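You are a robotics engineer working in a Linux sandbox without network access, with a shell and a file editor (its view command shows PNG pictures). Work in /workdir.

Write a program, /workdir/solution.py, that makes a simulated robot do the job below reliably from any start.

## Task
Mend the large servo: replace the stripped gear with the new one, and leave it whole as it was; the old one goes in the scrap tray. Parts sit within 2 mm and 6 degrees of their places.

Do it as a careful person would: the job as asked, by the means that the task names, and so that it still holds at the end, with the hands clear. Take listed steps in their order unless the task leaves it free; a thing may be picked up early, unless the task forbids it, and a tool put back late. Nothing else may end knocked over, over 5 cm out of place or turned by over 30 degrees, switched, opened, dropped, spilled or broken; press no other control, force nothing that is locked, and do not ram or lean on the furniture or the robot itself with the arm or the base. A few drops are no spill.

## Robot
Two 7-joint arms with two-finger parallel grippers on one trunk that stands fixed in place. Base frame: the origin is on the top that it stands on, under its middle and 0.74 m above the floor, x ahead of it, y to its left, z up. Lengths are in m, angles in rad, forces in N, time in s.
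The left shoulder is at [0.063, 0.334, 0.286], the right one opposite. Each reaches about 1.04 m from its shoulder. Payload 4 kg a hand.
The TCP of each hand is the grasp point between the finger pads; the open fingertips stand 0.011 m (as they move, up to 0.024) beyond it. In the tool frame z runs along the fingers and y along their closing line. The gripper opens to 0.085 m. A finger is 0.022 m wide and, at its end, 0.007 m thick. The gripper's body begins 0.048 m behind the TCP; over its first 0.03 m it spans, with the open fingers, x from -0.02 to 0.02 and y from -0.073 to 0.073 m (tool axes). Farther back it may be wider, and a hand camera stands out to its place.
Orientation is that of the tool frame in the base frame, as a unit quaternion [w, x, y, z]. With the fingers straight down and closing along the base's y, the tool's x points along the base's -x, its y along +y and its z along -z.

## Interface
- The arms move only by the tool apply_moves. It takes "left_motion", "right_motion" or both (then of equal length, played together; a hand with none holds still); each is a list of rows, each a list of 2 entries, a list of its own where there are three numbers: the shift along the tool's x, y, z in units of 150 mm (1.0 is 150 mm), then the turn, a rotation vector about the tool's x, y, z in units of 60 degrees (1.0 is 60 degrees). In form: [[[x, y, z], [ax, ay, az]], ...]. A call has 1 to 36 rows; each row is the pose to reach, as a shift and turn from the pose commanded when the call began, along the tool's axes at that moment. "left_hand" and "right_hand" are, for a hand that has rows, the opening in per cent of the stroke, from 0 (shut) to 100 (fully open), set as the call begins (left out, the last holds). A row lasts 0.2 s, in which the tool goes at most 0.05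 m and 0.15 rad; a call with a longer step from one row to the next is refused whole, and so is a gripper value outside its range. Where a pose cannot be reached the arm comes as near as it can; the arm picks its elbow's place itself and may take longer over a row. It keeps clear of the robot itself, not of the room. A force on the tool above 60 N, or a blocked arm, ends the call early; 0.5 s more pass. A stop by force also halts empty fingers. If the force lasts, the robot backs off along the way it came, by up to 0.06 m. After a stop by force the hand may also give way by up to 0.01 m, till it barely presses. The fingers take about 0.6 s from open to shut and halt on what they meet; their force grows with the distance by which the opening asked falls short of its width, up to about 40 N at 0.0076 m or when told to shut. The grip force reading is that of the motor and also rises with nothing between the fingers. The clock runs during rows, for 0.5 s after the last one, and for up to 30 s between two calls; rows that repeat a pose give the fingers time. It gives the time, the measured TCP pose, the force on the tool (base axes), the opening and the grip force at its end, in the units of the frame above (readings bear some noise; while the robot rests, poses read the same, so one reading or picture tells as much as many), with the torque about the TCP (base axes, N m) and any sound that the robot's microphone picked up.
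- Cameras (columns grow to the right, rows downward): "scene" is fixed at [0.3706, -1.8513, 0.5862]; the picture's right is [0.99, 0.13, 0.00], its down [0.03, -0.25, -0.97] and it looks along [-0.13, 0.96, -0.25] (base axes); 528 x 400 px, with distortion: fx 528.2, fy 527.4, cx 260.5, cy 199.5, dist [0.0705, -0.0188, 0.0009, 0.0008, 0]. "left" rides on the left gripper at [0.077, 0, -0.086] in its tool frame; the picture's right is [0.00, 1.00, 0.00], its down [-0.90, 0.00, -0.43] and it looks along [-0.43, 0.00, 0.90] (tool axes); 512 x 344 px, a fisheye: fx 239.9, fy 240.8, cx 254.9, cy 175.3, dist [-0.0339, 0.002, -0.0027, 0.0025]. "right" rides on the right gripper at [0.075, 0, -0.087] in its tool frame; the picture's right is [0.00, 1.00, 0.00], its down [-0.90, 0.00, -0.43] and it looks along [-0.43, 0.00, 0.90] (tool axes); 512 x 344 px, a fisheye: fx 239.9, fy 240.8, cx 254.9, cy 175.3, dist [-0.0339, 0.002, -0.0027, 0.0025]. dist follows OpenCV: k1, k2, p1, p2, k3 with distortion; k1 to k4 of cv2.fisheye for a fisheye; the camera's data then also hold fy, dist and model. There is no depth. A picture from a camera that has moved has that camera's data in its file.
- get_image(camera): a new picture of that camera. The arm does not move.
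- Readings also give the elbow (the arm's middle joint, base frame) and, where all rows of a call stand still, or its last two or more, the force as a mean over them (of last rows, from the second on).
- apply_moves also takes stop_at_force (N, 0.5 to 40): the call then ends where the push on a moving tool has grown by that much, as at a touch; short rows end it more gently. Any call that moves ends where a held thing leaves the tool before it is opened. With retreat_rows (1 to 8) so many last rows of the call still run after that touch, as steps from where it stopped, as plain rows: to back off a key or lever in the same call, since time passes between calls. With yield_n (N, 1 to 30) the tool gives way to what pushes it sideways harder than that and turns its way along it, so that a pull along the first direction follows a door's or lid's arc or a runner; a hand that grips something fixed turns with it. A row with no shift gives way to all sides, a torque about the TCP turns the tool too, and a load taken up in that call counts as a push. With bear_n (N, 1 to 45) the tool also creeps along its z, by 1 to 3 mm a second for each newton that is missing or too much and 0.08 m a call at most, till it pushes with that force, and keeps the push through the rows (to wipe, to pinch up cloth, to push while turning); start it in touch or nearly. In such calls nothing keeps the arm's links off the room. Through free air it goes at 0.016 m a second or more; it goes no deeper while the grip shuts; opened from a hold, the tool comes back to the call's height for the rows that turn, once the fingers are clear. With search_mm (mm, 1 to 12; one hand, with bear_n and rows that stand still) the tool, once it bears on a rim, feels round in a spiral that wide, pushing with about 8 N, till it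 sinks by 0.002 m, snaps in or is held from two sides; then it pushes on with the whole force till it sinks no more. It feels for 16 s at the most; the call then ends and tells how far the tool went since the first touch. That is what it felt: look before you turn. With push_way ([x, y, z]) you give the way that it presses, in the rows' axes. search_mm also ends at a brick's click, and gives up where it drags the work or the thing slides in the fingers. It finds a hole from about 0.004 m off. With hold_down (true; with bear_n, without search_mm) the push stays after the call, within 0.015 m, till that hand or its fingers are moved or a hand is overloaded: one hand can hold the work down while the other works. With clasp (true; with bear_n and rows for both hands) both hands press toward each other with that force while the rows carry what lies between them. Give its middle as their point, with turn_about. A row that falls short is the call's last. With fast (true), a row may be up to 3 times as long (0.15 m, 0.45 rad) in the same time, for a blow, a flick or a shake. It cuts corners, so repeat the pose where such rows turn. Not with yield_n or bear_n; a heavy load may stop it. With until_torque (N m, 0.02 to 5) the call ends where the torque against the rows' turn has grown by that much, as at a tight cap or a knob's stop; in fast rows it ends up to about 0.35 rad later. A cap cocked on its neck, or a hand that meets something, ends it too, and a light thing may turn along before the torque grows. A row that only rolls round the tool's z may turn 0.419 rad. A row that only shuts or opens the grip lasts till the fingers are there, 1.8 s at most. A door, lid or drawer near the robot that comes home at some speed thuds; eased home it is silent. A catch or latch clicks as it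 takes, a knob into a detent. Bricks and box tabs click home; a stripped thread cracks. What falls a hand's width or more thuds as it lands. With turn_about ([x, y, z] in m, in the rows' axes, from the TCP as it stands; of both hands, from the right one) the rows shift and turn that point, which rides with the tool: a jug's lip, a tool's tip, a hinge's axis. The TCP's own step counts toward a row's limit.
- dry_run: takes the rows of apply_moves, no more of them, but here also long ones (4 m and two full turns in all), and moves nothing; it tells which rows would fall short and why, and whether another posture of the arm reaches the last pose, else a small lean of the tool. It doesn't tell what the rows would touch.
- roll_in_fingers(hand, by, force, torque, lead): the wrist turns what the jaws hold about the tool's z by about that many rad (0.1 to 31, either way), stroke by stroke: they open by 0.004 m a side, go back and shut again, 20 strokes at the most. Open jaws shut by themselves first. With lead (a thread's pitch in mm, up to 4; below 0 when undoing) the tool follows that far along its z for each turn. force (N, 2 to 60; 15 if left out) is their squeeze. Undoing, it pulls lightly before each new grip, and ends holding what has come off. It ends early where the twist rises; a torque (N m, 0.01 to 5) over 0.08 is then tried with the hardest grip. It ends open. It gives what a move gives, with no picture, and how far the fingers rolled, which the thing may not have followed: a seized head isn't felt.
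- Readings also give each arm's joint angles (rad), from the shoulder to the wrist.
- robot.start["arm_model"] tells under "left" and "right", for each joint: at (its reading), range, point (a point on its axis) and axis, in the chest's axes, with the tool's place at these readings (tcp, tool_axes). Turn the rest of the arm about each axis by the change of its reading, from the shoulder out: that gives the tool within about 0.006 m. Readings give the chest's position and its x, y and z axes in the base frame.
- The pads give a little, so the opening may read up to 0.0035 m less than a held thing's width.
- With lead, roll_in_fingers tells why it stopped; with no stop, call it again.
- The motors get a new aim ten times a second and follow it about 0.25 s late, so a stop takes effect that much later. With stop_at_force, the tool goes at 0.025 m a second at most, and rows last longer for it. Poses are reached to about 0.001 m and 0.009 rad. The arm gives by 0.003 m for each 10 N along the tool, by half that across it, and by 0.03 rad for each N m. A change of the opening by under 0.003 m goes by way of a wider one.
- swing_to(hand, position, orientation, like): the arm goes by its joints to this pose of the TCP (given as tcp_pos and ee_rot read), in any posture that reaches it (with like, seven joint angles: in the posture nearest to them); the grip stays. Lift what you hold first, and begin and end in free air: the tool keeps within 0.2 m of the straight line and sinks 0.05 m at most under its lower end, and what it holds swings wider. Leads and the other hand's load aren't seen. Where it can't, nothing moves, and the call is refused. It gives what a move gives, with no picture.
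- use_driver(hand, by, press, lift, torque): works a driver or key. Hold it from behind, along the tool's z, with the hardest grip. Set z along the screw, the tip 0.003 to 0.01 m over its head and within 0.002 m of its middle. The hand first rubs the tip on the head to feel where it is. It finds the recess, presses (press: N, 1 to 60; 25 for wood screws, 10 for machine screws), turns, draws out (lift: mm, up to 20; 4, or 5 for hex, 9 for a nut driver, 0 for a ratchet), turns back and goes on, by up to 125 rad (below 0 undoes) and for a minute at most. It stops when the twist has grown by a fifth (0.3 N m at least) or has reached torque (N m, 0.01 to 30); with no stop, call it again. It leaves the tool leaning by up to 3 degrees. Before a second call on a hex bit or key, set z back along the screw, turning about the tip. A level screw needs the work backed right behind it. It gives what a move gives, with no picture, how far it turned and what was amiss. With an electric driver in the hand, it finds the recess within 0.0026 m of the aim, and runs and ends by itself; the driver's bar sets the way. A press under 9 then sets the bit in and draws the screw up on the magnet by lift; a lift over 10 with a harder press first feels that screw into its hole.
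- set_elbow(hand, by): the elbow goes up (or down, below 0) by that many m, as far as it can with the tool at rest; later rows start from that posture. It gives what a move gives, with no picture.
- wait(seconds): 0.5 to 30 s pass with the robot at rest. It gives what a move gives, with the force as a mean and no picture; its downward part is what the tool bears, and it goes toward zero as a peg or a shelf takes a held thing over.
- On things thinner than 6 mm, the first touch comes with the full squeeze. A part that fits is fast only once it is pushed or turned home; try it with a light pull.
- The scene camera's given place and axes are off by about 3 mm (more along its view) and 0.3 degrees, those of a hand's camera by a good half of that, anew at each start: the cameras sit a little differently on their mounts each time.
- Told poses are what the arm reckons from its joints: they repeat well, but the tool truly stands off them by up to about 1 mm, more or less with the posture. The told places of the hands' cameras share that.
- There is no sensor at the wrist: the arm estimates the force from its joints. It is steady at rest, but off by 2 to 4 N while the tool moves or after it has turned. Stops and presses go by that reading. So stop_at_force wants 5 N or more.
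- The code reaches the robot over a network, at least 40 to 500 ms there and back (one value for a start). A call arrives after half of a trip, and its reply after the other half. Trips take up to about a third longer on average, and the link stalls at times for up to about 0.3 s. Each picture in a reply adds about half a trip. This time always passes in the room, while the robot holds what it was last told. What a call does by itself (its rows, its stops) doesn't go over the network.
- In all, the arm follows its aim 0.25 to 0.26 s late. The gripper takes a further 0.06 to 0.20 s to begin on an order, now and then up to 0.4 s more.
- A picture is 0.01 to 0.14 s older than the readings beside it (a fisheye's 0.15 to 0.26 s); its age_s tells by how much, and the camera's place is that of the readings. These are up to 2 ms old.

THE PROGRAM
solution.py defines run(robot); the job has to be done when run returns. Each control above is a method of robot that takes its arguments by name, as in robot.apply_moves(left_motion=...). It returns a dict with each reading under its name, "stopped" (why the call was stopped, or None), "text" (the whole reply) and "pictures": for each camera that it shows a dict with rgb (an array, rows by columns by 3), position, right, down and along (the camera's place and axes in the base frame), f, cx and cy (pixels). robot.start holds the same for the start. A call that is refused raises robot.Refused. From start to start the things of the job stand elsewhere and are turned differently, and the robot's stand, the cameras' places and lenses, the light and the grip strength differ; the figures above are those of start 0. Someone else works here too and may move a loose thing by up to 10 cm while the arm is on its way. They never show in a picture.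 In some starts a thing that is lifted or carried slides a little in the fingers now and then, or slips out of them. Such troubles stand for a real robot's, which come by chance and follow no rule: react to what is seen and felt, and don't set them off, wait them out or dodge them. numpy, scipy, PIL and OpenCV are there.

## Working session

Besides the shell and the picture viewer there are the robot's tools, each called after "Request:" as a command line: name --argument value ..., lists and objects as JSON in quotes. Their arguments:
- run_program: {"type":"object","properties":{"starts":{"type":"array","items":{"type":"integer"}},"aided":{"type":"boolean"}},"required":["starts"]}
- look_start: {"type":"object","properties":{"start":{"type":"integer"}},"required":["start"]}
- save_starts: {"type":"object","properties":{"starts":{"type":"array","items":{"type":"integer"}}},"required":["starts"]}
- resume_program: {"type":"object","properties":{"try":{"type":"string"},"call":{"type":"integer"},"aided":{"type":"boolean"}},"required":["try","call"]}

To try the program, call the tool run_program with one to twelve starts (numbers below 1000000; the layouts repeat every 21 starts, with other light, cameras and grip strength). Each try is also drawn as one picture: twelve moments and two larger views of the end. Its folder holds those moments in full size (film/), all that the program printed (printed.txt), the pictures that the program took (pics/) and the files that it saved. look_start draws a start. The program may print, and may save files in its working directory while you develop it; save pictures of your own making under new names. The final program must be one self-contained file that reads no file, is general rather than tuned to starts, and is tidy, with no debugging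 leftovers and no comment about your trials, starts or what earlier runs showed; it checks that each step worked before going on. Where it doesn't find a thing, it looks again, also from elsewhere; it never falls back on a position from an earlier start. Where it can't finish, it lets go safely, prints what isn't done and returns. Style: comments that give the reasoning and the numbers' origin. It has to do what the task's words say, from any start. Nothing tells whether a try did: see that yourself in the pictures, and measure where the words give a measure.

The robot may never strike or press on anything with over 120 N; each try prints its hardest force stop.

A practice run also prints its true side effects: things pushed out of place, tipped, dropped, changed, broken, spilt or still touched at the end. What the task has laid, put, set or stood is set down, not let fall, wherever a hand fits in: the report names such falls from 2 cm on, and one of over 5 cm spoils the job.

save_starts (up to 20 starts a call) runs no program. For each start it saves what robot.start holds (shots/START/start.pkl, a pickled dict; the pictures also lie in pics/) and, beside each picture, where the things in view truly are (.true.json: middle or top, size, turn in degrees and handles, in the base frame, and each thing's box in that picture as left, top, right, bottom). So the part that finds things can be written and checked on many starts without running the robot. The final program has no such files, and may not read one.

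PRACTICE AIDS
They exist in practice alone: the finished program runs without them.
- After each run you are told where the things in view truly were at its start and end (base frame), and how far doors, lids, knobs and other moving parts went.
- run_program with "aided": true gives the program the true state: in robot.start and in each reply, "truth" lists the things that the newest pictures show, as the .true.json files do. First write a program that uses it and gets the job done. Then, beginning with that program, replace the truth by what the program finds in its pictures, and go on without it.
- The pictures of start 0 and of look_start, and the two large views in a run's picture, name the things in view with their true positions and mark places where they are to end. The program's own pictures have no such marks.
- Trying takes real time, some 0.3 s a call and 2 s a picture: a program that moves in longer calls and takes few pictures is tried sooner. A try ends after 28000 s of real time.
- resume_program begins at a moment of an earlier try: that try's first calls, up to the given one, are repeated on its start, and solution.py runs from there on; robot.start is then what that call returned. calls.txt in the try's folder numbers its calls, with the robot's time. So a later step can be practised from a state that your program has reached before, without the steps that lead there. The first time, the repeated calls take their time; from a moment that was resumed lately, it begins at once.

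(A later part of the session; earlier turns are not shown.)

```bash
cd /workdir && sed -n 498,1036p solution.py
```

```text
# ======================================================================
# The map of the bench
# ======================================================================

CELL = 0.005
GRID = np.dstack(np.meshgrid(np.arange(-0.2, 0.8, CELL), np.arange(-1.0, 1.0, CELL), 0.0, indexing="ij"))
TALLEST = 0.27                       # the leaflet on its stand
LEVELS = (0.0, 0.01, 0.02, 0.035, 0.05, 0.07, 0.09, 0.12, 0.16, 0.21)
WALL = 9.0


def cells_under(points):
    """Their rows and their columns."""
    cells = np.round((points[..., :2] - GRID[0, 0, :2]) / CELL)
    return tuple(np.moveaxis(np.clip(cells, 0, np.array(GRID.shape[:2]) - 1).astype(np.int32), -1, 0))


def footprint(points, margin=0.0):
    """The cells under the convex hull of these points."""
    hull = cv2.convexHull(np.stack(cells_under(points)[::-1], 1))
    under = cv2.fillConvexPoly(np.zeros(GRID.shape[:2], np.uint8), hull, 1)
    return cv2.dilate(under, disc(margin / CELL)) > 0


def around(values, outer, inner=0.0):
    """For each cell, the mean of the values between these distances from it."""
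    kernel = disc(outer / CELL).astype(np.float32)
    if inner:
        hole = disc(inner / CELL)
        kernel -= np.pad(hole, (len(kernel) - len(hole)) // 2)
    return cv2.filter2D(values.astype(np.float32), -1, kernel / kernel.sum())


class Bench:
    """How high things may stand on each cell. What hasn't been seen counts as taken."""

    def __init__(self, things):
        self.things = things
        self.pillars = []                # where the robot stands; the arms keep clear of that by its model
        self.ignored = []                # what is no obstacle just now, such as the part being taken
        self.carved = np.full(GRID.shape[:2], TALLEST, np.float32)
        self.indoors = np.zeros(GRID.shape[:2], bool)
        self._state, self._heights = None, {}

    def no_wall_between(self, points):
        self.indoors = footprint(np.vstack([GRID[self.indoors], points]))

    def bare_points(self):
        """Points of the bare top. Before any picture: the strip that the robot itself stands on."""
        bare = self.carved == 0
        if not bare.any():
            bare = footprint(box(0.3, 0.6, 0, 0) + [0.15, 0, 0])
        return GRID[::3, ::3][bare[::3, ::3]]

    def carve(self, view):
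        """The air is free wherever the bench's top is seen through it. Gives the cells seen bare."""
        top = cv2.erode((view.likeness("bench") * view.seen > 0.5).astype(np.uint8), disc(1.5))
        _, labels, stats, _ = cv2.connectedComponentsWithStats(top, connectivity=4)
        # Small green patches are print, such as the squares of a chess diagram.
        top = (top * (stats[:, cv2.CC_STAT_AREA] > 2500)[labels]).astype(np.float32)
        for level in LEVELS[::-1]:
            free = sample(top, view.project(GRID + level * UP)) > 0.99
            self.carved = np.where(free, np.minimum(self.carved, np.float32(level)), self.carved)
        if free.any():
            self.no_wall_between(GRID[free])
        return free

    def known(self, but=()):
        return [thing for thing in self.things if thing.pose is not None and thing not in but]

    def heights(self, radius=0.0):
        """The greatest height of anything unknown within this radius of each cell."""
        state = [self.carved, self.indoors] + [thing.pose for thing in self.things]
        if self._state is None or any(now is not then for now, then in zip(state, self._state)):
            heights = self.carved.copy()
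            # Carving leaves a skirt round a thing, so what has a model is taken out of the map.
            for thing in self.known():
                heights[footprint(thing.pose.apply(thing.corners), 0.025)] = 0
            for pillar in self.pillars:
                heights[footprint(pillar + cylinder(0.16, 0, 0))] = 0
            self._state, self._heights = state, {0: np.where(self.indoors, heights, np.float32(WALL))}
        cells = int(np.ceil(radius / CELL))
        if cells not in self._heights:
            self._heights[cells] = cv2.dilate(self._heights[0], disc(cells))
        return self._heights[cells]

    def headroom(self, centres, radii):
        """How far spheres (..., k, 3) with these k radii are clear of the bench and of all that is on it."""
        rows, columns = cells_under(centres)
        under = [self.heights(radius)[rows[..., k], columns[..., k]] for k, radius in enumerate(radii)]
        gaps = centres[..., 2] - np.stack(under, -1)
        for thing in self.known(but=self.ignored):
            near = np.linalg.norm(centres - thing.place, axis=-1) < thing.radius + radii + 0.04
            local = thing.pose.inverse().apply(centres[near])
            for piece in thing.pieces:       # each by the box round it; its place is good to 2 mm
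                outside = local - np.clip(local, piece.min(0), piece.max(0))
                gaps[near] = np.minimum(gaps[near], np.linalg.norm(outside, axis=1) - 0.002)
        return gaps - radii


# ======================================================================
# The arms
# ======================================================================

STROKE = 0.085                           # full opening
ROW_SHIFT, ROW_TURN = 0.150, np.pi / 3   # the units of a row
MOST_ROWS = 36
CAMERA_IN_TOOL = np.array([0.076, 0.0, -0.087])
SAFE_HEIGHT = TALLEST + 0.05             # with the TCP this high the hand clears everything
EASY_RADIUS = 0.36                       # from its foot; the upper arm then leans outward at that height
# Every part is taken and put straight from this far above: the cover's skirt then clears the
# shaft by 13 mm, and the camera sees the part past the fingertips.
LIFT = 0.05

# The trunk as capsules (end, end, radius), measured in the scene camera's pictures:
# its foot, the two long edges of the plate on it, and the mast that leans backward.
TRUNK = [((0.0, 0.0, 0.0), (0.0, 0.0, 0.045), 0.052),
         ((-0.11, 0.012, 0.093), (0.061, 0.012, 0.093), 0.016),
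         ((-0.11, -0.012, 0.093), (0.061, -0.012, 0.093), 0.016),
         ((0.0, 0.0, 0.1), (-0.175, 0.0, 0.8), 0.02)]
SELF_MARGIN = 0.008                      # the arm model is good to 0.006 m


class Trouble(Exception):
    """A step didn't work; it can be tried again after a new look."""


class Missing(Trouble):
    """A thing wasn't found, though it was looked for from many places."""


class Link:
    """The robot's controls. It keeps the newest readings and counts what the microphone hears:
    the cover and the wheel pop as they come loose, and snap as they become fast."""

    def __init__(self, robot):
        self.robot, self.readings = robot, dict(robot.start)
        self.pops = self.snaps = 0

    def call(self, control, **arguments):
        try:
            reply = getattr(self.robot, control)(**arguments)
        except self.robot.Refused as refusal:
            raise Trouble(f"{control} was refused ({refusal})")
        self.readings.update(reply)
        heard = "".join(line for line in reply["text"].split("\n") if line.startswith("heard"))
        self.pops += heard.count("pop")
        self.snaps += heard.count("snap")
        return reply


def finger_reach(opening):
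    """How far the fingertips stand beyond the TCP: they swing on 57 mm links, from
    0.011 m when open to 0.024 m when nearly shut."""
    return min(0.024, np.sqrt(0.05715 ** 2 - (opening / 2 - 0.0049) ** 2) - 0.032)


def hand_spheres(opening):
    """Spheres (x, y, z, radius; tool frame) that cover the hand above its fingertips."""
    half, tip = opening / 2, finger_reach(opening)
    spheres = [(0, 0, -0.075, 0.024), (0, 0, -0.135, 0.042),           # palm, body
               (0, 0, -0.18, 0.042), (0, 0, -0.225, 0.042), (0, 0, -0.27, 0.05),
               (0.083, 0, -0.098, 0.02), (0.055, 0, -0.115, 0.013),    # camera on its stalk
               (-0.04, 0, -0.103, 0.024)]                              # cable box
    for side in (-1, 1):
        spheres += [(0, side * (half + 0.005), tip - 0.036, 0.013),    # finger
                    (0, side * (half + 0.014), tip - 0.06, 0.02),      # knuckles
                    (0, side * 0.048, -0.07, 0.024),
                    (0.058, side * 0.026, -0.15, 0.024)]               # the wrist's sensor bar
    return np.array(spheres)


def fingertips(opening):
    """Spheres in the four corners of the fingertips."""
    half = opening / 2 + 0.0035
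    return np.array(list(itertools.product((-0.008, 0.008), (-half, half), [finger_reach(opening) - 0.003], [0.003])))


def finger_pads(opening):
    """Spheres along the pads' edges. Their backs thicken from 7 mm at the end to 16 mm at 40 mm from it."""
    return np.array([(x, side * (opening / 2 + radius), finger_reach(opening) - back, radius)
                     for back, radius in ((0.011, 0.0045), (0.02, 0.006)) for x in (-0.006, 0.006) for side in (-1, 1)])


def likeness_of_poses(tools, pose):
    """1 for the same pose, falling to 0 at 5 cm or about 45 degrees from it."""
    return (ramp(np.linalg.norm(tools.p - pose.p, axis=1), 0.05, 0)
            * ramp(np.linalg.norm(tools.R - pose.R, axis=(1, 2)), 1.1, 0))


def roundabout_way(a, b, clear):
    """Grow a tree of clear ways from each of two states (see Arm._state) till they meet."""
    def nearest(ways, state):
        gaps = np.linalg.norm(([way[-1] for way in ways] - state) * [1, 1, 1, 0.1, 0.2, 0.2], axis=1)
        return ways[np.argmin(gaps)], gaps.min()

    chance, trees = np.random.default_rng(0), ([[a]], [[b]])
    for own, other in [trees, trees[::-1]] * 400:
        aim = a + chance.random(6) * (b - a) + chance.normal(0, [0, 0.15, 0, 0.6, 0.15, 0.15])
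        aim[[0, 2]] = chance.uniform([0.2, min(a[2], b[2], 0.2)], [0.6, SAFE_HEIGHT + 0.04])
        way, gap = nearest(own, aim)
        way = way + [way[-1] + (aim - way[-1]) * min(1, chance.uniform(0.03, 0.12) / gap)]
        if clear(way[-2:]):
            own.append(way)
            rest, _ = nearest(other, way[-1])
            if clear([way[-1], rest[-1]]):
                way = way + rest[::-1] if own is trees[0] else rest + way[::-1]
                for corner in range(len(way) - 2, 0, -1):
                    if clear([way[corner - 1], way[corner + 1]]):
                        del way[corner]
                return way
    return None


class Arm:
    """One arm, always worked with its elbow up in the plane through base and wrist."""

    def __init__(self, link, name, bench):
        self.link, self.name, self.bench = link, name, bench
        self.other = None
        self.pose = self.measured        # the commanded pose, from which rows count
        self.hover = None                # where it came down from
        self.home = None                 # where it waits while the other arm moves
        self.part, self.held = None, None    # what it holds, and that part's pose in the tool frame
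        self.sure = False                # whether that pose can be trusted
        self.choice, self.shunned = None, []     # the pose last chosen, and those that led to trouble
        self.mount = np.zeros(3)         # correction of the camera's told place
        model = link.readings["arm_model"][name]
        joints = np.array(model["point"]) + link.readings["chest position"]
        self.limits = np.array(model["range"])
        self.side = -model["axis"][0][2]         # +1 left, -1 right: they mirror each other
        self.shoulder = np.array([joints[0, 0], joints[0, 1], joints[1, 2]])
        self.foot = (self.shoulder * [1, 1, 0], self.shoulder, 0.05)
        self.upper = np.linalg.norm(joints[3] - joints[1])
        self.fore = np.linalg.norm(joints[5] - joints[3])
        self.hand = np.linalg.norm(np.subtract(model["tcp"], model["point"][5]))

    # ---- readings

    def read(self, what):
        return np.array(self.link.readings[f"{self.name}_{what}"], float)

    @property
    def measured(self):
        return Pose(self.read("tcp_pos"), Rotation.from_quat(np.roll(self.read("ee_rot"), -1)).as_matrix())

    @property
    def width(self):
        return float(np.clip(self.read("grip_width"), 0, STROKE))

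    def capsules(self):
        """This arm as the other one's obstacle: at home, where it will be when that one moves."""
        tool, elbow = self.measured, self.read("elbow")
        if self.home is not None and self.pose is not self.home:
            tool, elbow = self.home, self.solve(self.home[None])[1][0]
        wrist = tool.p - self.hand * tool.axis
        return [(self.foot[0], self.shoulder, 0.056), (self.shoulder, elbow, 0.06), (elbow, wrist, 0.06),
                (wrist, tool.p - 0.08 * tool.axis, 0.1)]

    def load(self, opening):
        """Spheres that keep 10 mm round the fingertips and the held part."""
        spheres = fingertips(opening)
        if self.part is not None:
            corners = self.held.apply(np.vstack([piece[::len(piece) // 8] for piece in self.part.pieces]))
            spheres = np.vstack([spheres, np.c_[corners, np.zeros(len(corners))]])
        return spheres + [0, 0, 0, 0.01]

    # ---- what can be reached, and without touching anything

    def solve(self, tools):
        """Joint angles, elbows and wrists for a row of tool poses."""
        wrist = tools.p - self.hand * tools.axis
        to = wrist - self.shoulder
        bearing = np.arctan2(to[:, 1], to[:, 0])
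        cosine = ((to ** 2).sum(1) - self.upper ** 2 - self.fore ** 2) / (2 * self.upper * self.fore)
        bend = np.arccos(np.clip(cosine, -1, 1))
        pitch = (np.arctan2(np.hypot(to[:, 0], to[:, 1]), to[:, 2])
                 - np.arctan2(self.fore * np.sin(bend), self.upper + self.fore * np.cos(bend)))
        elbow = self.shoulder + self.upper * (turn_z(bearing) @ turn_y(pitch))[:, :, 2]
        # What is left for the wrist is a z-y-z turn; its last joint reads 0 with the camera outward.
        rest = (turn_z(bearing) @ turn_y(pitch + bend)).transpose(0, 2, 1) @ tools.R @ turn_z(np.pi)
        roll = np.arctan2(rest[:, 1, 2], rest[:, 0, 2])
        rest = turn_z(-roll) @ rest
        nod, twist = np.arctan2(rest[:, 0, 2], rest[:, 2, 2]), np.arctan2(rest[:, 1, 0], rest[:, 1, 1])
        angles = np.stack([-self.side * bearing, pitch, 0 * bend, bend, self.side * roll, nod, self.side * twist], 1)
        return angles, elbow, wrist

    def slack(self, tools):
        """For a row of tool poses, how far (rad) all joints are from where they mustn't go."""
        angles = self.solve(tools)[0]
        # The elbow wanders a little by itself, so the rolling joints keep more in reserve.
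        reserve = np.array([0.3, 0.1, 0.0, 0.025, 0.3, 0.1, 0.3])
        to_ends = np.minimum(angles - self.limits[:, 0], self.limits[:, 1] - angles) - reserve
        # Where two joints line up (an upright upper arm, a stretched elbow, a straight wrist)
        # the arm may come out in another posture, so it keeps to one side of those places.
        _, pitch, _, bend, roll, nod, _ = angles.T
        wrist = np.maximum(nod * np.cos(roll) - 0.08, np.minimum(nod * np.abs(np.sin(roll)) - 0.5, 2 - np.abs(roll)))
        return np.c_[to_ends, pitch - 0.04, bend - 0.3, wrist].min(1)

    def clearance(self, tools, opening, load):
        """For a row of tool poses, the least gap (m) between this arm, with its load, and anything else."""
        _, elbow, wrist = self.solve(tools)
        spheres = np.vstack([hand_spheres(opening), load])
        hand = tools[:, None].apply(spheres[:, :3])
        share = np.linspace(0, 1, 7)[None, :, None]
        forearm = wrist[:, None] + share * (elbow - wrist)[:, None]
        upper_arm = elbow[:, None] + share[:, :4] * (self.shoulder - elbow)[:, None]
        centres, radii = np.concatenate([hand, forearm, upper_arm], 1), np.r_[spheres[:, 3], np.full(11, 0.052)]
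        gaps = [distance_to_segment(centres, a, b) - radii - radius for a, b, radius in TRUNK + self.other.capsules()]
        gaps.append(distance_to_segment(hand, *self.foot[:2]) - spheres[:, 3] - 0.055)
        return np.minimum(np.hstack(gaps).min(1) - SELF_MARGIN, self.bench.headroom(centres, radii).min(1))

    def room(self, tools, opening, load=np.zeros((0, 4))):
        """The clearance, or -1 where a pose can't be reached."""
        return np.where(self.slack(tools) > 0, self.clearance(tools, opening, load), -1.0)

    def effort(self, tools, opening, way=UP, tips_fit=False):
        """How awkward it is to come to each of these poses from LIFT along the way; inf where it can't be done.

        tips_fit: the fingertips' room is known otherwise (the models are too coarse within the servo or the tray).
        """
        room = np.min([self.room(tools.shifted(back * way), opening) for back in (0, LIFT / 2, LIFT)], 0)
        tips = np.vstack([fingertips(opening), finger_pads(opening)])
        free = tips_fit | (self.bench.headroom(tools[:, None].apply(tips[:, :3]), tips[:, 3]).min(1) > 0)
        angles = self.solve(tools)[0]
        cost = (4 * (np.pi - tools.tilt) + 2 * ramp(room, 0.015, 0) + ramp(np.abs(angles[:, 6]), 1.6, 2.8)
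                + ramp(angles[:, 3], self.limits[3, 1] - 0.12, self.limits[3, 1]))
        if not tips_fit:     # the map is blank close round a part, so the fingers prefer where bare bench was seen
            beside = tools[:, None].apply(fingertips(opening + 0.008)[:, :3])
            cost += 2 * (self.bench.carved[cells_under(beside)] > beside[..., 2]).sum(1)
        return np.where(free & (room > 0), cost, np.inf)

    def distance(self, tools):
        """How far these poses are from the present one, in m; a radian of twist counts as 0.1 m."""
        twist = self.solve(tools)[0][:, 6] - self.solve(self.pose[None])[0][0, 6]
        return np.linalg.norm(tools.p - self.pose.p, axis=1) + 0.1 * np.abs(twist)

    # ---- ways through free air

    def _state(self, pose, near=0.0):
        """A pose as (radius, arc round the arm's foot, z, twist, tilt about x, tilt about y).

        A straight line in these numbers swings round the foot. The twist counts from the arm's
        own bearing, so it never winds the wrist past its end either.
        """
        tilt = tip_over(-pose.axis)
        level = Pose(pose.p, turn(-tilt) @ pose.R)
        x, y, z = pose.p - self.foot[0]
        to = pose.p - self.hand * pose.axis - self.shoulder
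        twist = near + wrap(level.yaw - np.arctan2(to[1], to[0]) - near)
        return np.r_[np.hypot(x, y), EASY_RADIUS * np.arctan2(y, x), z, twist, tilt[:2]]

    def _poses(self, states):
        radius, arc, z, twist = states[:, :4].T
        places = Pose(self.foot[0], turn_z(arc / EASY_RADIUS)).apply(np.c_[radius, 0 * z, z])
        tilt = turn(np.c_[states[:, 4:], 0 * z])
        to = places + self.hand * tilt[:, :, 2] - self.shoulder
        return Pose(places, tilt @ turn_z(twist + np.arctan2(to[:, 1], to[:, 0])) @ FINGERS_DOWN)

    def _along(self, corners, shift, angle):
        """Poses along straight lines between states, in steps of this shift and angle at most."""
        states = [corners[0]]
        for a, b in zip(corners, corners[1:]):
            eighths = self._poses(np.linspace(a, b, 9))
            length = 8 * np.linalg.norm(np.diff(eighths.p, axis=0), axis=1).max()
            swing = 8 * np.linalg.norm(turn_of(eighths.R[1:] @ eighths.R[:-1].transpose(0, 2, 1)), axis=1).max()
            count = int(np.ceil(round(max(length / shift, swing / angle), 3)))
            states.extend(np.linspace(a, b, count + 1)[1:])
        return self._poses(np.array(states[1:] or states))

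    def _plan(self, goal, opening):
        """A clear way, as its corners: straight, else up, across and down, else any. None if there is none."""
        a, b = self._state(self.pose, -self.side * self.read("joint angles")[6]), self._state(goal)
        load = self.load(opening)
        ends = [(end, self.clearance(end[None], opening, load)[0] - 0.002) for end in (self.pose, goal)]
        first_slack = min(self.slack(self.pose[None])[0] - 0.01, 0)

        def clear(way):
            """Where an end itself is tight, the way may be as tight straight over it; and
            within 3 cm of it, it may use up as much of the load's margin."""
            tools, need = self._along(way, 0.012, 0.12), 0.0
            for end, gap in ends:
                near = np.linalg.norm(tools.p - end.p, axis=1) < 0.03
                need = np.minimum(need, np.where(apart(tools, end) < 0.005, gap, near * max(gap, -0.01)))
            return ((self.slack(tools) >= first_slack * (apart(tools, self.pose) < 0.15)).all()
                    and (self.clearance(tools, opening, load) >= need).all())

        heights = max(a[2], b[2]) + np.array([0, 0.03, 0.07, 0.12])
        ways = [[a, b]] + [[a, np.r_[a[:2], z, a[3:]], np.r_[b[:2], z, b[3:]], b] for z in heights]
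        return next(filter(clear, ways), None) or roundabout_way(a, b, clear)

    # ---- moving

    def _rows(self, poses):
        steps = [self.pose.inverse() * pose for pose in poses]
        return [[(step.p / ROW_SHIFT).tolist(), (turn_of(step.R) / ROW_TURN).tolist()] for step in steps]

    def _play(self, poses, opening=None, **options):
        """One call of apply_moves through these poses. Gives the reason if something stopped it."""
        options[f"{self.name}_motion"] = self._rows(poses)
        if opening is not None:
            options[f"{self.name}_hand"] = float(np.clip(100 * opening / STROKE, 0, 100))
        reply = self.link.call("apply_moves", **options)
        stop = reply["stopped"] or ""
        short = "out of reach" in reply["text"]
        if "on the row's line" in stop:
            way = unit(poses[-1].p - self.pose.p)
            self.pose = Pose(self.pose.p + way * (way @ (self.measured.p - self.pose.p)), poses[-1].R)
        else:
            self.pose = self.measured if stop or short else poses[-1]
        # The thinnest things ever held are a gear's disc and the shaft's tip, at 6 mm; a bare pin has 3 mm.
        if self.part is not None and self.width < 0.0045:
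            part, self.part = self.part, None
            part.last_pose = self.measured * self.held
            raise Trouble(f"the {part.name} slipped out of the fingers")
        if short:
            raise Trouble("the arm fell short of a pose")
        return stop

    def _follow(self, poses, opening=None):
        if stop := self._play(poses, opening):
            raise Trouble(f"a move was cut short ({stop})")

    def _mind_elbow(self):
        """On a long way the elbow drifts aside, where it could meet a wall."""
        if np.linalg.norm(self.read("elbow") - self.solve(self.pose[None])[1][0]) > 0.09:
            self.link.call("set_elbow", hand=self.name, by=0.2)

    def _line(self, goal, step):
        shift, swing = goal.p - self.pose.p, turn_of(goal.R @ self.pose.R.T)
        count = int(np.clip(np.ceil(max(np.linalg.norm(shift) / step, np.linalg.norm(swing) / 0.1)), 1, MOST_ROWS))
        return [Pose(self.pose.p + shift * k / count, turn(swing * k / count) @ self.pose.R)
                for k in range(1, count + 1)]

    def slide(self, goal, step=0.012):
        """A straight move, with step metres a row."""
        self._follow(self._line(goal, step))

    def feel(self, depth, force=6.0, step=0.002, way=UP):
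        """Go this far down the way, or till a touch. True if it touched."""
        return bool(self._play(self._line(self.pose.shifted(-depth * way), step), stop_at_force=force))

    def search(self):
        """Feel round for the hole, pressing downward."""
        if not self._play([self.pose] * 5, bear_n=10, search_mm=4, push_way=(self.pose.R.T @ -UP).tolist()):
            self.pose = self.measured.raised(-0.003)     # it still presses, and gives 3 mm for these 10 N

    def set_fingers(self, opening):
        self._follow([self.pose] * 3, opening)

    def travel(self, goal, opening=None):
        """Go through free air, once the other arm is at home. False if there is no clear way."""
        way = self._plan(goal, max(self.width, opening or 0.0))
        if way is None:
            return False
        if goal is not self.home:
            self.other.go_home()
        # A part is carried at 0.1 m/s, an empty hand goes at nearly the rows' limit.
        # Two still rows let it settle, as a picture may be a quarter of a second old.
        self.hover = None
        poses = list(self._along(way, 0.04 if self.part is None else 0.02, 0.135))
        opening = opening if abs((opening or 0) - self.width) > 0.003 else None
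        while len(poses) > 15:
            self._follow(poses[:11], opening)
            self._mind_elbow()
            poses, opening = poses[11:], None
        self._follow(poses + [goal] * 2, opening)
        # An earlier stop may have left the commanded pose some mm from where the tool came to rest.
        # In free air, where poses are reached to 1 mm and 0.009 rad, that shows and is put right.
        miss = goal.inverse() * self.measured
        if np.linalg.norm(miss.p) > 0.0013 or np.linalg.norm(turn_of(miss.R)) > 0.015:
            self.pose = self.measured
            self._follow([goal] * 2)
        self._mind_elbow()
        self.hover = goal
        return True

    def back_off(self):
        """Go back up to where the last travel ended."""
        if self.hover is None or self.pose is self.hover:
            return
        if self.part is not None and self.part.snaps and self.pose.p[2] > DECK:
            # The shaft comes along with the wheel for 5 mm, till its gear meets the cover. A jerk
            # there would loosen the cover too, so what snaps is drawn off at 4 mm/s.
            self.slide(self.pose.raised(0.011), 0.0008)
        self.slide(self.hover, 0.012 if self.part is None else 0.005)
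        self.hover = None

    def refuses(self, pose):
        """Close by its own body, the robot knows better than the model what it can't reach."""
        reply = self.link.call("dry_run", **{f"{self.name}_motion": self._rows([pose])})
        return "no clear posture reaches" in reply["text"]

    def travel_to_best(self, tools, costs, opening=None, onward=None):
        """Go to the cheapest of these poses that there is a way to, and from which the
        onward pose can be reached. Gives its index, or None."""
        costs = costs + 2 * self.distance(tools) + self.dislike(tools)
        patience = 40
        while patience > 0 and np.isfinite(costs.min()):
            index = np.argmin(costs)
            self.choice = tools[index]
            self.other.go_home()
            if onward is not None and self.refuses(onward[index]):
                patience -= 1
            elif self.travel(tools[index], opening):
                return index
            else:
                patience -= 8            # a search for a way that isn't there takes seconds
            costs += 2 * likeness_of_poses(tools, tools[index])
            costs[index] = np.inf
        return None

    def dislike(self, tools):
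        return sum(4 * likeness_of_poses(tools, pose) for pose in self.shunned)

    def shun_last_choice(self):
        """After trouble, so that the same thing isn't simply done again."""
        if self.choice is not None:
            self.shunned.append(self.choice)
        self.choice = None

    def stations(self, bearings):
        """Poses high over the bench, with the camera outward; bearings above 0 are to the arm's own side."""
        yaws = self.side * np.radians(bearings)
        return Pose(self.foot[0] + EASY_RADIUS * turn_z(yaws)[..., 0] + SAFE_HEIGHT * UP, tool_down(yaws))

    def choose_home(self):
        """As far round to its own side as the room has been seen to be free, with 3 cm to spare."""
        stations = self.stations(np.arange(75, -1, -15))
        roomy = self.room(stations, STROKE, hand_spheres(STROKE)[:8] + [0, 0, 0, 0.03]) > 0
        self.home = stations[np.argmax(roomy)] if roomy.any() else self.pose

    def go_home(self):
        if self.home is not None and self.pose is not self.home and not self.travel(self.home):
            raise Trouble(f"the {self.name} arm finds no way out")
```

```bash
cd /workdir && sed -n 1036,1452p solution.py
```

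```text
# ======================================================================
# Finding things
# ======================================================================

def presence(views, colour, level):
    """For each cell, how much of this colour the views show at this height over it; near views count most."""
    total, weights = 0.0, 2.0
    for view in views:
        points = GRID + level * UP
        pixels = view.project(points)
        weight = sample(view.seen, pixels) / ((points - view.position) ** 2).sum(2) ** 1.5
        total, weights = total + weight * sample(view.likeness(colour), pixels), weights + weight
    return total / weights


def peak(score, least):
    """The place that scores highest, or None if even that is under the least."""
    return GRID.reshape(-1, 3)[np.argmax(score)] if score.max() > least else None


def cells_within(radius, spot):
    """The cells this near to the spot."""
    return np.linalg.norm((GRID - spot)[..., :2], axis=2) < radius


def resting(thing, spot, R):
    """The thing turned like this, with its middle over the spot and its lowest point at the spot's height."""
    return Pose(spot - (R @ thing.middle) * [1, 1, 0] - (thing.corners @ R[2]).min() * UP, R)


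def lowest(thing, pose):
    return pose.apply(thing.corners)[:, 2].min()


def best_fit(views, thing, guesses, leeway, doubt=lambda pose: 0.0, rivals=()):
    """Fit the most promising guesses. Gives the best of them and the rivals."""
    guesses = sorted(guesses, key=lambda pose: doubt(pose) - agreement(views, thing, pose, roughly=True))
    poses = [fit_thing(views, thing, pose, leeway) for pose in guesses[:10]]
    return max([*rivals, *poses], key=lambda pose: agreement(views, thing, pose) - doubt(pose))


def ways_to_lie(part):
    """Turns of the part, such that a fit gets to any other from one of them."""
    if part.round:
        return [np.eye(3), turn_y(np.pi)] + [turn_z(yaw) @ turn_y(tilt)
                                             for yaw in all_round(8) for tilt in (0.5, 1.0, 1.57, 2.1, 2.6)]
    skews = [0 * UP, 0.52 * UP, -0.52 * UP, [0.78, 0, 0], [0, 0.78, 0]]
    return [turn(skew) @ R for skew in skews for R in Rotation.create_group("O").as_matrix()]


class Scout:
    """Takes the pictures, keeps the map up to date and finds the things."""

    def __init__(self, link, bench, arms):
        self.link, self.bench, self.arms = link, bench, arms
        self.views, self.bare = [], []   # the newest views, and the cells that the last three showed bare

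    def look(self, arm):
        picture = self.link.call("get_image", camera=arm.name)["pictures"][arm.name]
        view = View(picture, arm.measured, arm.width, arm.mount, self.bench.bare_points(),
                    TRUNK + [arm.foot, arm.other.foot])
        self.views, self.bare = self.views[-11:] + [view], self.bare[-2:] + [self.bench.carve(view)]
        return view

    def survey(self):
        """Both hands look at the bench from high up, and find out where they can wait."""
        # No wall stands in the robot, or between its arms and where its hands are.
        self.bench.pillars = [0 * UP] + [arm.foot[0] for arm in self.arms]
        for arm in self.arms:
            self.bench.no_wall_between(arm.foot[0] + cylinder(0.28, 0, 0))
            self.bench.no_wall_between(arm.stations(0).p + cylinder(0.24, 0, 0))
            self.bench.no_wall_between(arm.pose.p + cylinder(0.22, 0, 0))
        # The arm on whose side both hands stand has to make way first.
        order = sorted(self.arms, key=lambda arm: -arm.side * (arm.pose.p[1] + arm.other.pose.p[1]))
        for arm in order:
            arm.travel(arm.stations(0), STROKE)
        for arm in order:
            self.look(arm)
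        for arm in order:
            arm.choose_home()
        for arm in order:
            if arm.travel(arm.stations(-55)):
                self.look(arm.other)     # which is at home now
                self.look(arm)

    def look_at(self, arm, point, earlier=()):
        """A close view of the point, from another side than the earlier ones. None if there is none."""
        yaw, lean, away, aside = combinations(all_round(12), (0, -0.25, 0.25, 0.6), (0.085, 0.13, 0.2, 0.3),
                                              ((0, 0), (0.06, 0), (0, 0.07), (0, -0.07)))
        axes = tool_down(yaw, lean)
        tools = Pose(point - Pose(0 * UP, axes).apply(np.c_[aside, away]), axes)
        sights = unit(tools.apply(CAMERA_IN_TOOL) - point)
        rays = point + sights[:, None] * np.linspace(0.03, 0.15, 7)[:, None]
        hidden = self.bench.headroom(rays, np.full(7, 0.008)) < 0
        for a, b, radius in TRUNK + [arm.foot, arm.other.foot]:
            hidden |= distance_to_segment(rays, a, b) < radius + 0.01
        cost = 12 * away + 3 * np.abs(lean) + 12 * np.hypot(*aside.T) + 2 * hidden.any(1) + 0.5 * hidden.sum(1)
        for view in earlier:
            parallax = np.linalg.norm(sights - unit(view.position - point), axis=1)
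            cost += 2 * ramp(parallax, 0.6, 0) + 2 * ramp(np.abs(wrap(yaw - view.tool.yaw)), np.pi / 2, 0)
        opening = STROKE if arm.part is None else None
        cost[arm.room(tools, STROKE, arm.load(opening or arm.width)) < 0.005] = np.inf
        return None if arm.travel_to_best(tools, cost, opening, tools) is None else self.look(arm)

    def look_round(self, point, count):
        """So many close views of the point, by the first arm that gets there."""
        views = []
        for arm in self.arms:
            while len(views) < count and (view := self.look_at(arm, point, views)):
                views.append(view)
        return views

    def search(self, thing, near, views, score, inspect):
        """Inspect the places that score best, and look from ever farther off till one passes."""
        lookouts = GRID[::30, ::30][self.bench.indoors[::30, ::30]]
        lookouts = [near * [1, 1, 0], *lookouts[np.argsort(np.linalg.norm(lookouts - near, axis=1))[:12]]]
        tried, fresh = [], []
        while len(tried) < 12:
            # The pictures of parts on the leaflet lie on something tall; what has fallen, on a spot seen bare.
            likely = (ramp(around(self.bench.heights() < 0.13, 0.1), 0.3, 0.7)
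                      * (1 + 0.5 * around(self.bench.carved == 0, 0.01))
                      * ramp(np.linalg.norm(GRID - near, axis=2), 1.5, 0.1))
            for spot in tried:
                likely[cells_within(0.03, spot)] *= 0.35
            # A faint spot is worth a close look only once the wide looks have shown nothing better.
            spot = peak(score(views) * likely, 0.2 + 0.015 * len(lookouts)) if views else None
            if spot is not None:
                tried.append(spot)
                thing.pose = inspect(spot)
                if thing.pose is not None:
                    return
            elif lookouts:
                views = fresh = fresh[-1:] + self.look_round(lookouts.pop(0) + 0.07 * UP, 1)
            else:
                break
        raise Missing(f"the {thing.name} is nowhere to be seen")

    def find_servo(self, servo, cover, wheel):
        """A red box with blue round it, and a yellow wheel that tells its ends apart."""
        members = [(cover, cover.seat), (wheel, wheel.seat)]

        def score(views):
            red = around(presence(views, "red", 0.065), 0.025)
            return 4 * red * ramp(around(presence(views, "blue", 0.005), 0.06), 0.02, 0.12)

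        def inspect(spot):
            self.arms.sort(key=lambda arm: abs(np.linalg.norm(spot - arm.foot[0]) - 0.45))
            views = self.look_round(spot + 0.065 * UP, 2)
            if len(views) < 2 or (spot := peak(score(views) * cells_within(0.08, spot), 0.15)) is None:
                return None
            # The wheel hides one end of the cover, so the reddest spot lies up to 20 mm toward the other.
            guesses = [Pose(spot, turn_z(yaw)) * Pose([x, 0, 0]) for yaw in all_round(8) for x in (0, 0.015)]
            poses = [fit(views, members, guess, ON_A_LEVEL, 0.015) for guess in guesses]
            scores = [min(agreement(views, part, pose * seat) for part, seat in members) for pose in poses]
            return poses[np.argmax(scores)] if max(scores) > 0.45 else None

        # The search spreads from the middle of what both arms reach.
        middle = np.mean([arm.stations(-65).p for arm in self.arms], 0) * [1, 1, 0]
        self.search(servo, middle, self.views, score, inspect)

    def calibrate(self, arm, servo, cover, wheel):
        """Seen from three sides, the servo shows both where it is and how the camera really sits."""
        point = servo.pose.p + 0.065 * UP
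        views = [view for view in self.views
                 if view.mount is arm.mount and np.linalg.norm(view.tool.p - point) < 0.12]
        while len(views) < 3 and (view := self.look_at(arm, point, views)):
            views.append(view)
        if len(views) < 2:
            raise Trouble("the servo can't be seen from near")
        servo.pose = fit(views, [(cover, cover.seat), (wheel, wheel.seat)], servo.pose, ON_A_LEVEL, mount=arm.mount)

    def find_tray(self, tray, near, views=()):
        def score(views):
            steel = presence(views, tray.colour, 0.012)
            return around(steel, 0.035) - 1.5 * around(steel, 0.085, 0.07)

        def inspect(spot):
            views = self.unhidden(self.look_round(spot + 0.06 * UP, 2), tray, 0.012)
            if len(views) < 2 or (spot := peak(score(views) * cells_within(0.05, spot), 0.15)) is None:
                return None
            pose = best_fit(views, tray, [Pose(spot, turn_z(yaw / 2)) for yaw in all_round(8)], ON_A_LEVEL)
            return pose if agreement(views, tray, pose) > 0.7 else None

        self.search(tray, near, views, score, inspect)

    def part_score(self, views, part, floor=0.0):
        """For each cell, how much it looks like a patch of the part's colour and size."""
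        level = floor + part.middle[2] + 0.003
        like = presence(self.unhidden(views, part, level), part.colour, level)
        return around(like, 0.8 * part.half_width) - 1.5 * around(like, part.radius + 0.02, part.radius + 0.008)

    def unhidden(self, views, thing, level):
        """The views, less what the other things hide of this one at this height. On the servo it
        lies on top of them all, and the tray hides only what can't be told from its steel."""
        others = [other for other in self.bench.known(but=[thing])
                  if level < DECK and (thing.colour == "plain" or other.colour != "steel")]
        return [view.past(others, level) for view in views]

    def find_part(self, part, near, views=()):
        self.search(part, near, views, lambda some: self.part_score(some, part), lambda spot: self.inspect(part, spot))

    def inspect(self, part, spot):
        """How the part lies within 4 cm of this spot, by three close views; None if it isn't there."""
        floor = spot[2]
        views = self.look_round(spot + 0.01 * UP, 3)
        if len(views) < 2:
            return None
        spot = peak(self.part_score(views, part, floor) * cells_within(0.04, spot), 0.15)
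        if spot is None:
            return None
        views = self.unhidden(views, part, floor + part.middle[2])
        rim = cells_within(part.radius + 0.015, spot) & ~cells_within(part.radius + 0.005, spot)
        alone = ramp(np.any(self.bare[-len(views):], 0)[rim].mean(), 0.6, 0.85)
        was = part.last_pose.R if part.last_pose else np.eye(3)

        def doubt(pose):
            """From above, upright and upside down look much alike; but nothing sinks into what
            bears it, and with bare bench all round it, it has nothing else to lie on."""
            height = lowest(part, pose) - floor
            change = pose.tilt if part.round else np.linalg.norm(turn_of(pose.R @ was.T))
            return 0.005 * change + 0.2 * ramp(height, -0.002, -0.008) + 0.2 * alone * ramp(height, 0.003, 0.009)

        turns, heights = ways_to_lie(part), floor + np.array([0, 0.012, 0.024] if floor else [0])
        guesses = [resting(part, spot + height * UP, R) for R in turns for height in heights]
        pose = best_fit(views, part, guesses, ANY_WAY, doubt)
        # A fit finds the middle even where it has the turn wrong, so all turns are tried again
        # from there; the flipped ones get a round of their own, as they have much the same outline.
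        for some in (turns, [R for R in turns if R[2, 2] < -0.4], turns):
            guesses = [pose * Pose(part.middle - R @ part.middle, R) for R in some]
            pose = best_fit(views, part, guesses, ANY_WAY, doubt, [pose])
        # Look-alikes score up to 0.65, but don't turn up on a spot that was bare before.
        was_bare = self.bench.carved[cells_under(pose.apply(part.middle))] == 0
        match = agreement(views, part, pose)
        if match < (0.6 if was_bare else 0.7):
            return None
        # The wheel and the brass gear have one colour, and someone may have moved the other one here.
        for other in self.bench.known(but=[part]):
            if other.colour == part.colour == "yellow" and not other.seated:
                standing = fit_thing(views, other, resting(other, spot, other.pose.R), ON_A_LEVEL)
                if agreement(views, other, standing) > match:
                    other.pose = standing
                    return None
        if part.round:       # its turn doesn't show, and is taken to be what it was
            pose.R = was @ turn(tip_over(was.T @ pose.axis))
        # A free fit is good to about 7 degrees and 3 mm, so within 0.2 rad and 5 mm it stands on the bench.
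        if pose.tilt < 0.2 and pose.p[2] < 0.005:
            pose = fit_thing(views, part, resting(part, pose.p * [1, 1, 0], turn_z(pose.yaw)), ON_A_LEVEL)
        return pose

    def confirm(self, arm, thing):
        """Look whether the thing still lies where it is believed to, and refine that."""
        view, = self.unhidden([self.look(arm)], thing, thing.place[2])
        if view.agreement(thing, thing.pose)[1] < 0.5:
            return True          # it is hidden from here; the fingers will tell
        pose = fit_thing([view], thing, thing.pose, ON_A_LEVEL, reach=0.006)
        if agreement([view], thing, pose) > (0.68 if pose.tilt < 0.01 else 0.55):     # toppled, it shades itself
            thing.pose = pose
            return True
        thing.lose()
        return False

    def sees_gear_in(self, tray):
        """A grey gear has the colour of the steel, but its teeth stand out from the smooth floor."""
        views = self.unhidden(self.look_round(tray.pose.p + 0.04 * UP, 2), tray, 0.012)
        if not views or agreement(views, tray, tray.pose) < 0.6:
            tray.lose()
            raise Trouble(f"the {tray.name} is no longer where it was")
        floor = tray.pose.apply(0.001 * np.dstack(np.meshgrid(np.arange(-36, 37), np.arange(-26, 27), 8)))
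        for view in views:
            pixels = view.project(floor)
            shade = np.log(sample(view.bright, pixels) + 0.1)
            # Spots and corners curve both ways, a streak of light only one way.
            xx, yy, xy = (ndimage.gaussian_filter(shade, 1.5, order, mode="nearest")
                          for order in ((2, 0), (0, 2), (1, 1)))
            spots = np.sqrt(np.abs(xx * yy - xy ** 2)) * ndimage.minimum_filter(sample(view.seen, pixels), 11)
            if ndimage.gaussian_filter(spots, 4).max() > 0.0135:     # empty: up to 0.010; with a gear: from 0.018
                return True
        return False


# ======================================================================
# The job
# ======================================================================

CLEARANCE = 0.02         # the fingers come down this much wider than what they take


def pinch(spot, yaws, leans, cants=0.0):
    """Tool poses that have the end of the pads over the spot, and their lowest corner at its height.

    The pads (22 mm wide) touch 4 mm from their end, and the more they lean the nearer to their
    low corner. A cant tips the closing line itself, and one open finger comes down by it.
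    """
    aside = -0.007 * np.clip(leans / 0.6, -1, 1)
    rise = (0.011 - np.abs(aside)) * np.abs(np.sin(leans)) + 0.004 * np.cos(leans) + 0.008 * np.abs(cants)
    touch = np.c_[aside, 0 * aside, np.full(len(aside), finger_reach(0.02) - 0.004)]
    axes = turn_z(yaws) @ turn(np.multiply.outer(cants, [1.0, 0.0, 0.0])) @ tool_down(0.0, leans)
    return (Pose(spot, axes) * Pose(-touch)).raised(rise)


def upright_grasps(part, any_way=False):
    """Tool poses, in the part's frame, that hold it as it goes on the servo.

    To be pressed home it is held within 20 degrees of its axis. Only to get it out of a tight
    place the hand may lean till the camera or the wrist nears the bench.
    """
    leans = np.arange(-4, 7) * 0.175 if any_way else np.arange(-2, 3) * 0.175
    yaws, leans, cants, along = combinations(all_round((48 if any_way else 24) if part.round else 2), leans,
                                             (0, 0.22, -0.22) if any_way else (0,),
                                             (0,) if part.round else (0, 0.012, -0.012))
    return pinch(np.outer(along, [1, 0, 0]) + (part.tips - 0.001 * any_way) * UP, yaws, leans, cants)


def level_grasps(part):
    """Grasps that close along a level line, for a part that has toppled or is hemmed in.
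    Gives for each of twelve lines the tool poses in the part's frame, their costs, and the width met."""
    R = part.pose.R
    square = np.cross(R[:, 2], UP) if part.round else R[:, np.argmin(np.abs(R[2, :2]))]
    height = max(part.place[2] - 0.006, lowest(part, part.pose) + 0.002, 0.002)
    for yaw in np.arctan2(square[1], square[0]) + all_round(24)[:12]:
        line = turn_z(yaw)[:, 1]
        span = (part.pose.apply(part.corners) - part.place) @ line
        yaws, leans = combinations((yaw, yaw + np.pi), np.linspace(-0.75, 1.2, 14))
        spot = np.r_[part.place[:2], height] + (span.max() + span.min()) / 2 * line
        grasps = part.pose.inverse() * pinch(spot, yaws, leans)
        # Held squarely across its axis, it is righted by a lean of the hand: by up to 100 degrees at
        # a time, so from upside down by way of its side. The cover stands safer on its long side.
        own = np.abs(line @ R)
        askew = np.arcsin(min(own[2], 1)) if part.round else np.arccos(min(own[:2].max(), 1)) + 0.2 * own[1]
        lean_needed = np.arccos(np.clip(grasps.R[:, 2] @ tool_down(0.0, 0.2)[2], -1, 1))
        yield grasps, 8 + 4 * lean_needed ** 2 + 2 * leans ** 2 + 20 * min(askew, 0.7), np.ptp(span)


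# Grasps of one width by one arm: tool poses in the part's frame, the ways that they are come at
# from, the poses that this begins at, and their efforts. sure: it is known how the part will be held.
Offer = namedtuple("Offer", "arm grasps ways hovers efforts width opening sure")


class Job:
    def __init__(self, robot):
        self.servo, self.tray = make_servo(), make_tray()
        self.wheel, self.cover, self.output, self.stripped, self.new = self.parts = make_parts()
        for part in self.parts[:4]:
            part.seated = True
        self.bench = Bench([self.servo, self.tray, *self.parts])
        self.link = Link(robot)
        left, right = self.arms = [Arm(self.link, name, self.bench) for name in ("left", "right")]
        left.other, right.other = right, left
        self.scout = Scout(self.link, self.bench, self.arms)
        self.groping = False             # a middle gear is being felt for on the deck
        self.over_tray = False           # the stripped gear has left the fingers over the tray

    @property
    def main(self):
        """The arm that does all work on the servo; the other one only fetches and carries."""
        return self.arms[0]

    @property
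    def holding(self):
        return any(arm.part is not None for arm in self.arms)

    def seat(self, part):
        return self.servo.pose * part.seat

    def seats(self, part):
        """What was taken off goes back turned as it was; the new gear may go on any way round."""
        return self.seat(part) * Pose(0 * UP, turn_z(all_round(24 if part is self.new else 1)))

    def over_servo(self, pose):
        return apart(pose, self.servo.pose) < 0.06 and pose.p[2] > 0.04

    # ---- choosing grasps

    def effort_at_seat(self, arm, part, tools, opening=None):
        # Held off its middle, a part is more easily twisted out of true.
        effort = arm.effort(tools, opening or part.grip + CLEARANCE, tips_fit=True) + 50 * apart(tools, self.seat(part))
        if part in (self.stripped, self.new):
            # The middle gear has the motor's pinion on one side and a pin on the other:
            # the fingers fit in only across the servo, within 15 degrees.
            effort[np.abs(tools.R[:, :, 1] @ self.servo.pose.R[:, 0]) > 0.27] = np.inf
        return effort

    def offer(self, arm, part, grasps, costs, width, clearance=CLEARANCE, sure=True):
        """From its seat a part is drawn straight up; elsewhere the hand comes and goes along its fingers."""
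        tools, opening = part.pose * grasps, min(width + clearance, STROKE)
        ways = np.where(part.seated, UP, -tools.axis)
        if part.seated:
            efforts = self.effort_at_seat(arm, part, tools, opening)
        else:
            efforts = arm.effort(tools, opening, ways) + 50 * apart(tools, part.pose)
        return Offer(arm, grasps, ways, tools.shifted(LIFT * ways), efforts + costs, width, opening, sure)

    def offers_to_move(self, arm, part):
        """All ways to get hold of the part."""
        grasps = upright_grasps(part, any_way=not part.seated)
        # With a lean or a cant, less of the pads lies on the part.
        costs = 6 * (np.pi - grasps.tilt) + 14 * np.abs(grasps.R[:, 2, 1])
        if self.groping:                 # just over the deck, and wide enough for a gear at its edge
            return [self.offer(arm, part, grasps.raised(0.002 - part.tips), costs, 0.036, sure=False)]
        if part.seated:
            return [self.offer(arm, part, grasps, costs, part.grip)]
        kinds = [(*kind, False) for kind in level_grasps(part)]
        if part.pose.tilt < 0.9:
            kinds.append((grasps, costs, part.grip, True))
        # Where room is short, the fingers make do with 4 mm a side.
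        return [self.offer(arm, part, grasps, costs + extra, width, clearance, sure)
                for grasps, costs, width, sure in kinds for clearance, extra in ((CLEARANCE, 0), (0.008, 3))]

    def offer_to_mount(self, part):
        """Grasps with which the main arm can both take it and seat it."""
        grasps = upright_grasps(part)
        self.bench.ignored = [other for other in self.parts if other.seated] + [part]     # those above will be off
        at_seat = np.min([self.effort_at_seat(self.main, part, seat * grasps) for seat in self.seats(part)], 0)
        self.bench.ignored = [part]
        return self.offer(self.main, part, grasps, 2 * at_seat, part.grip)
```

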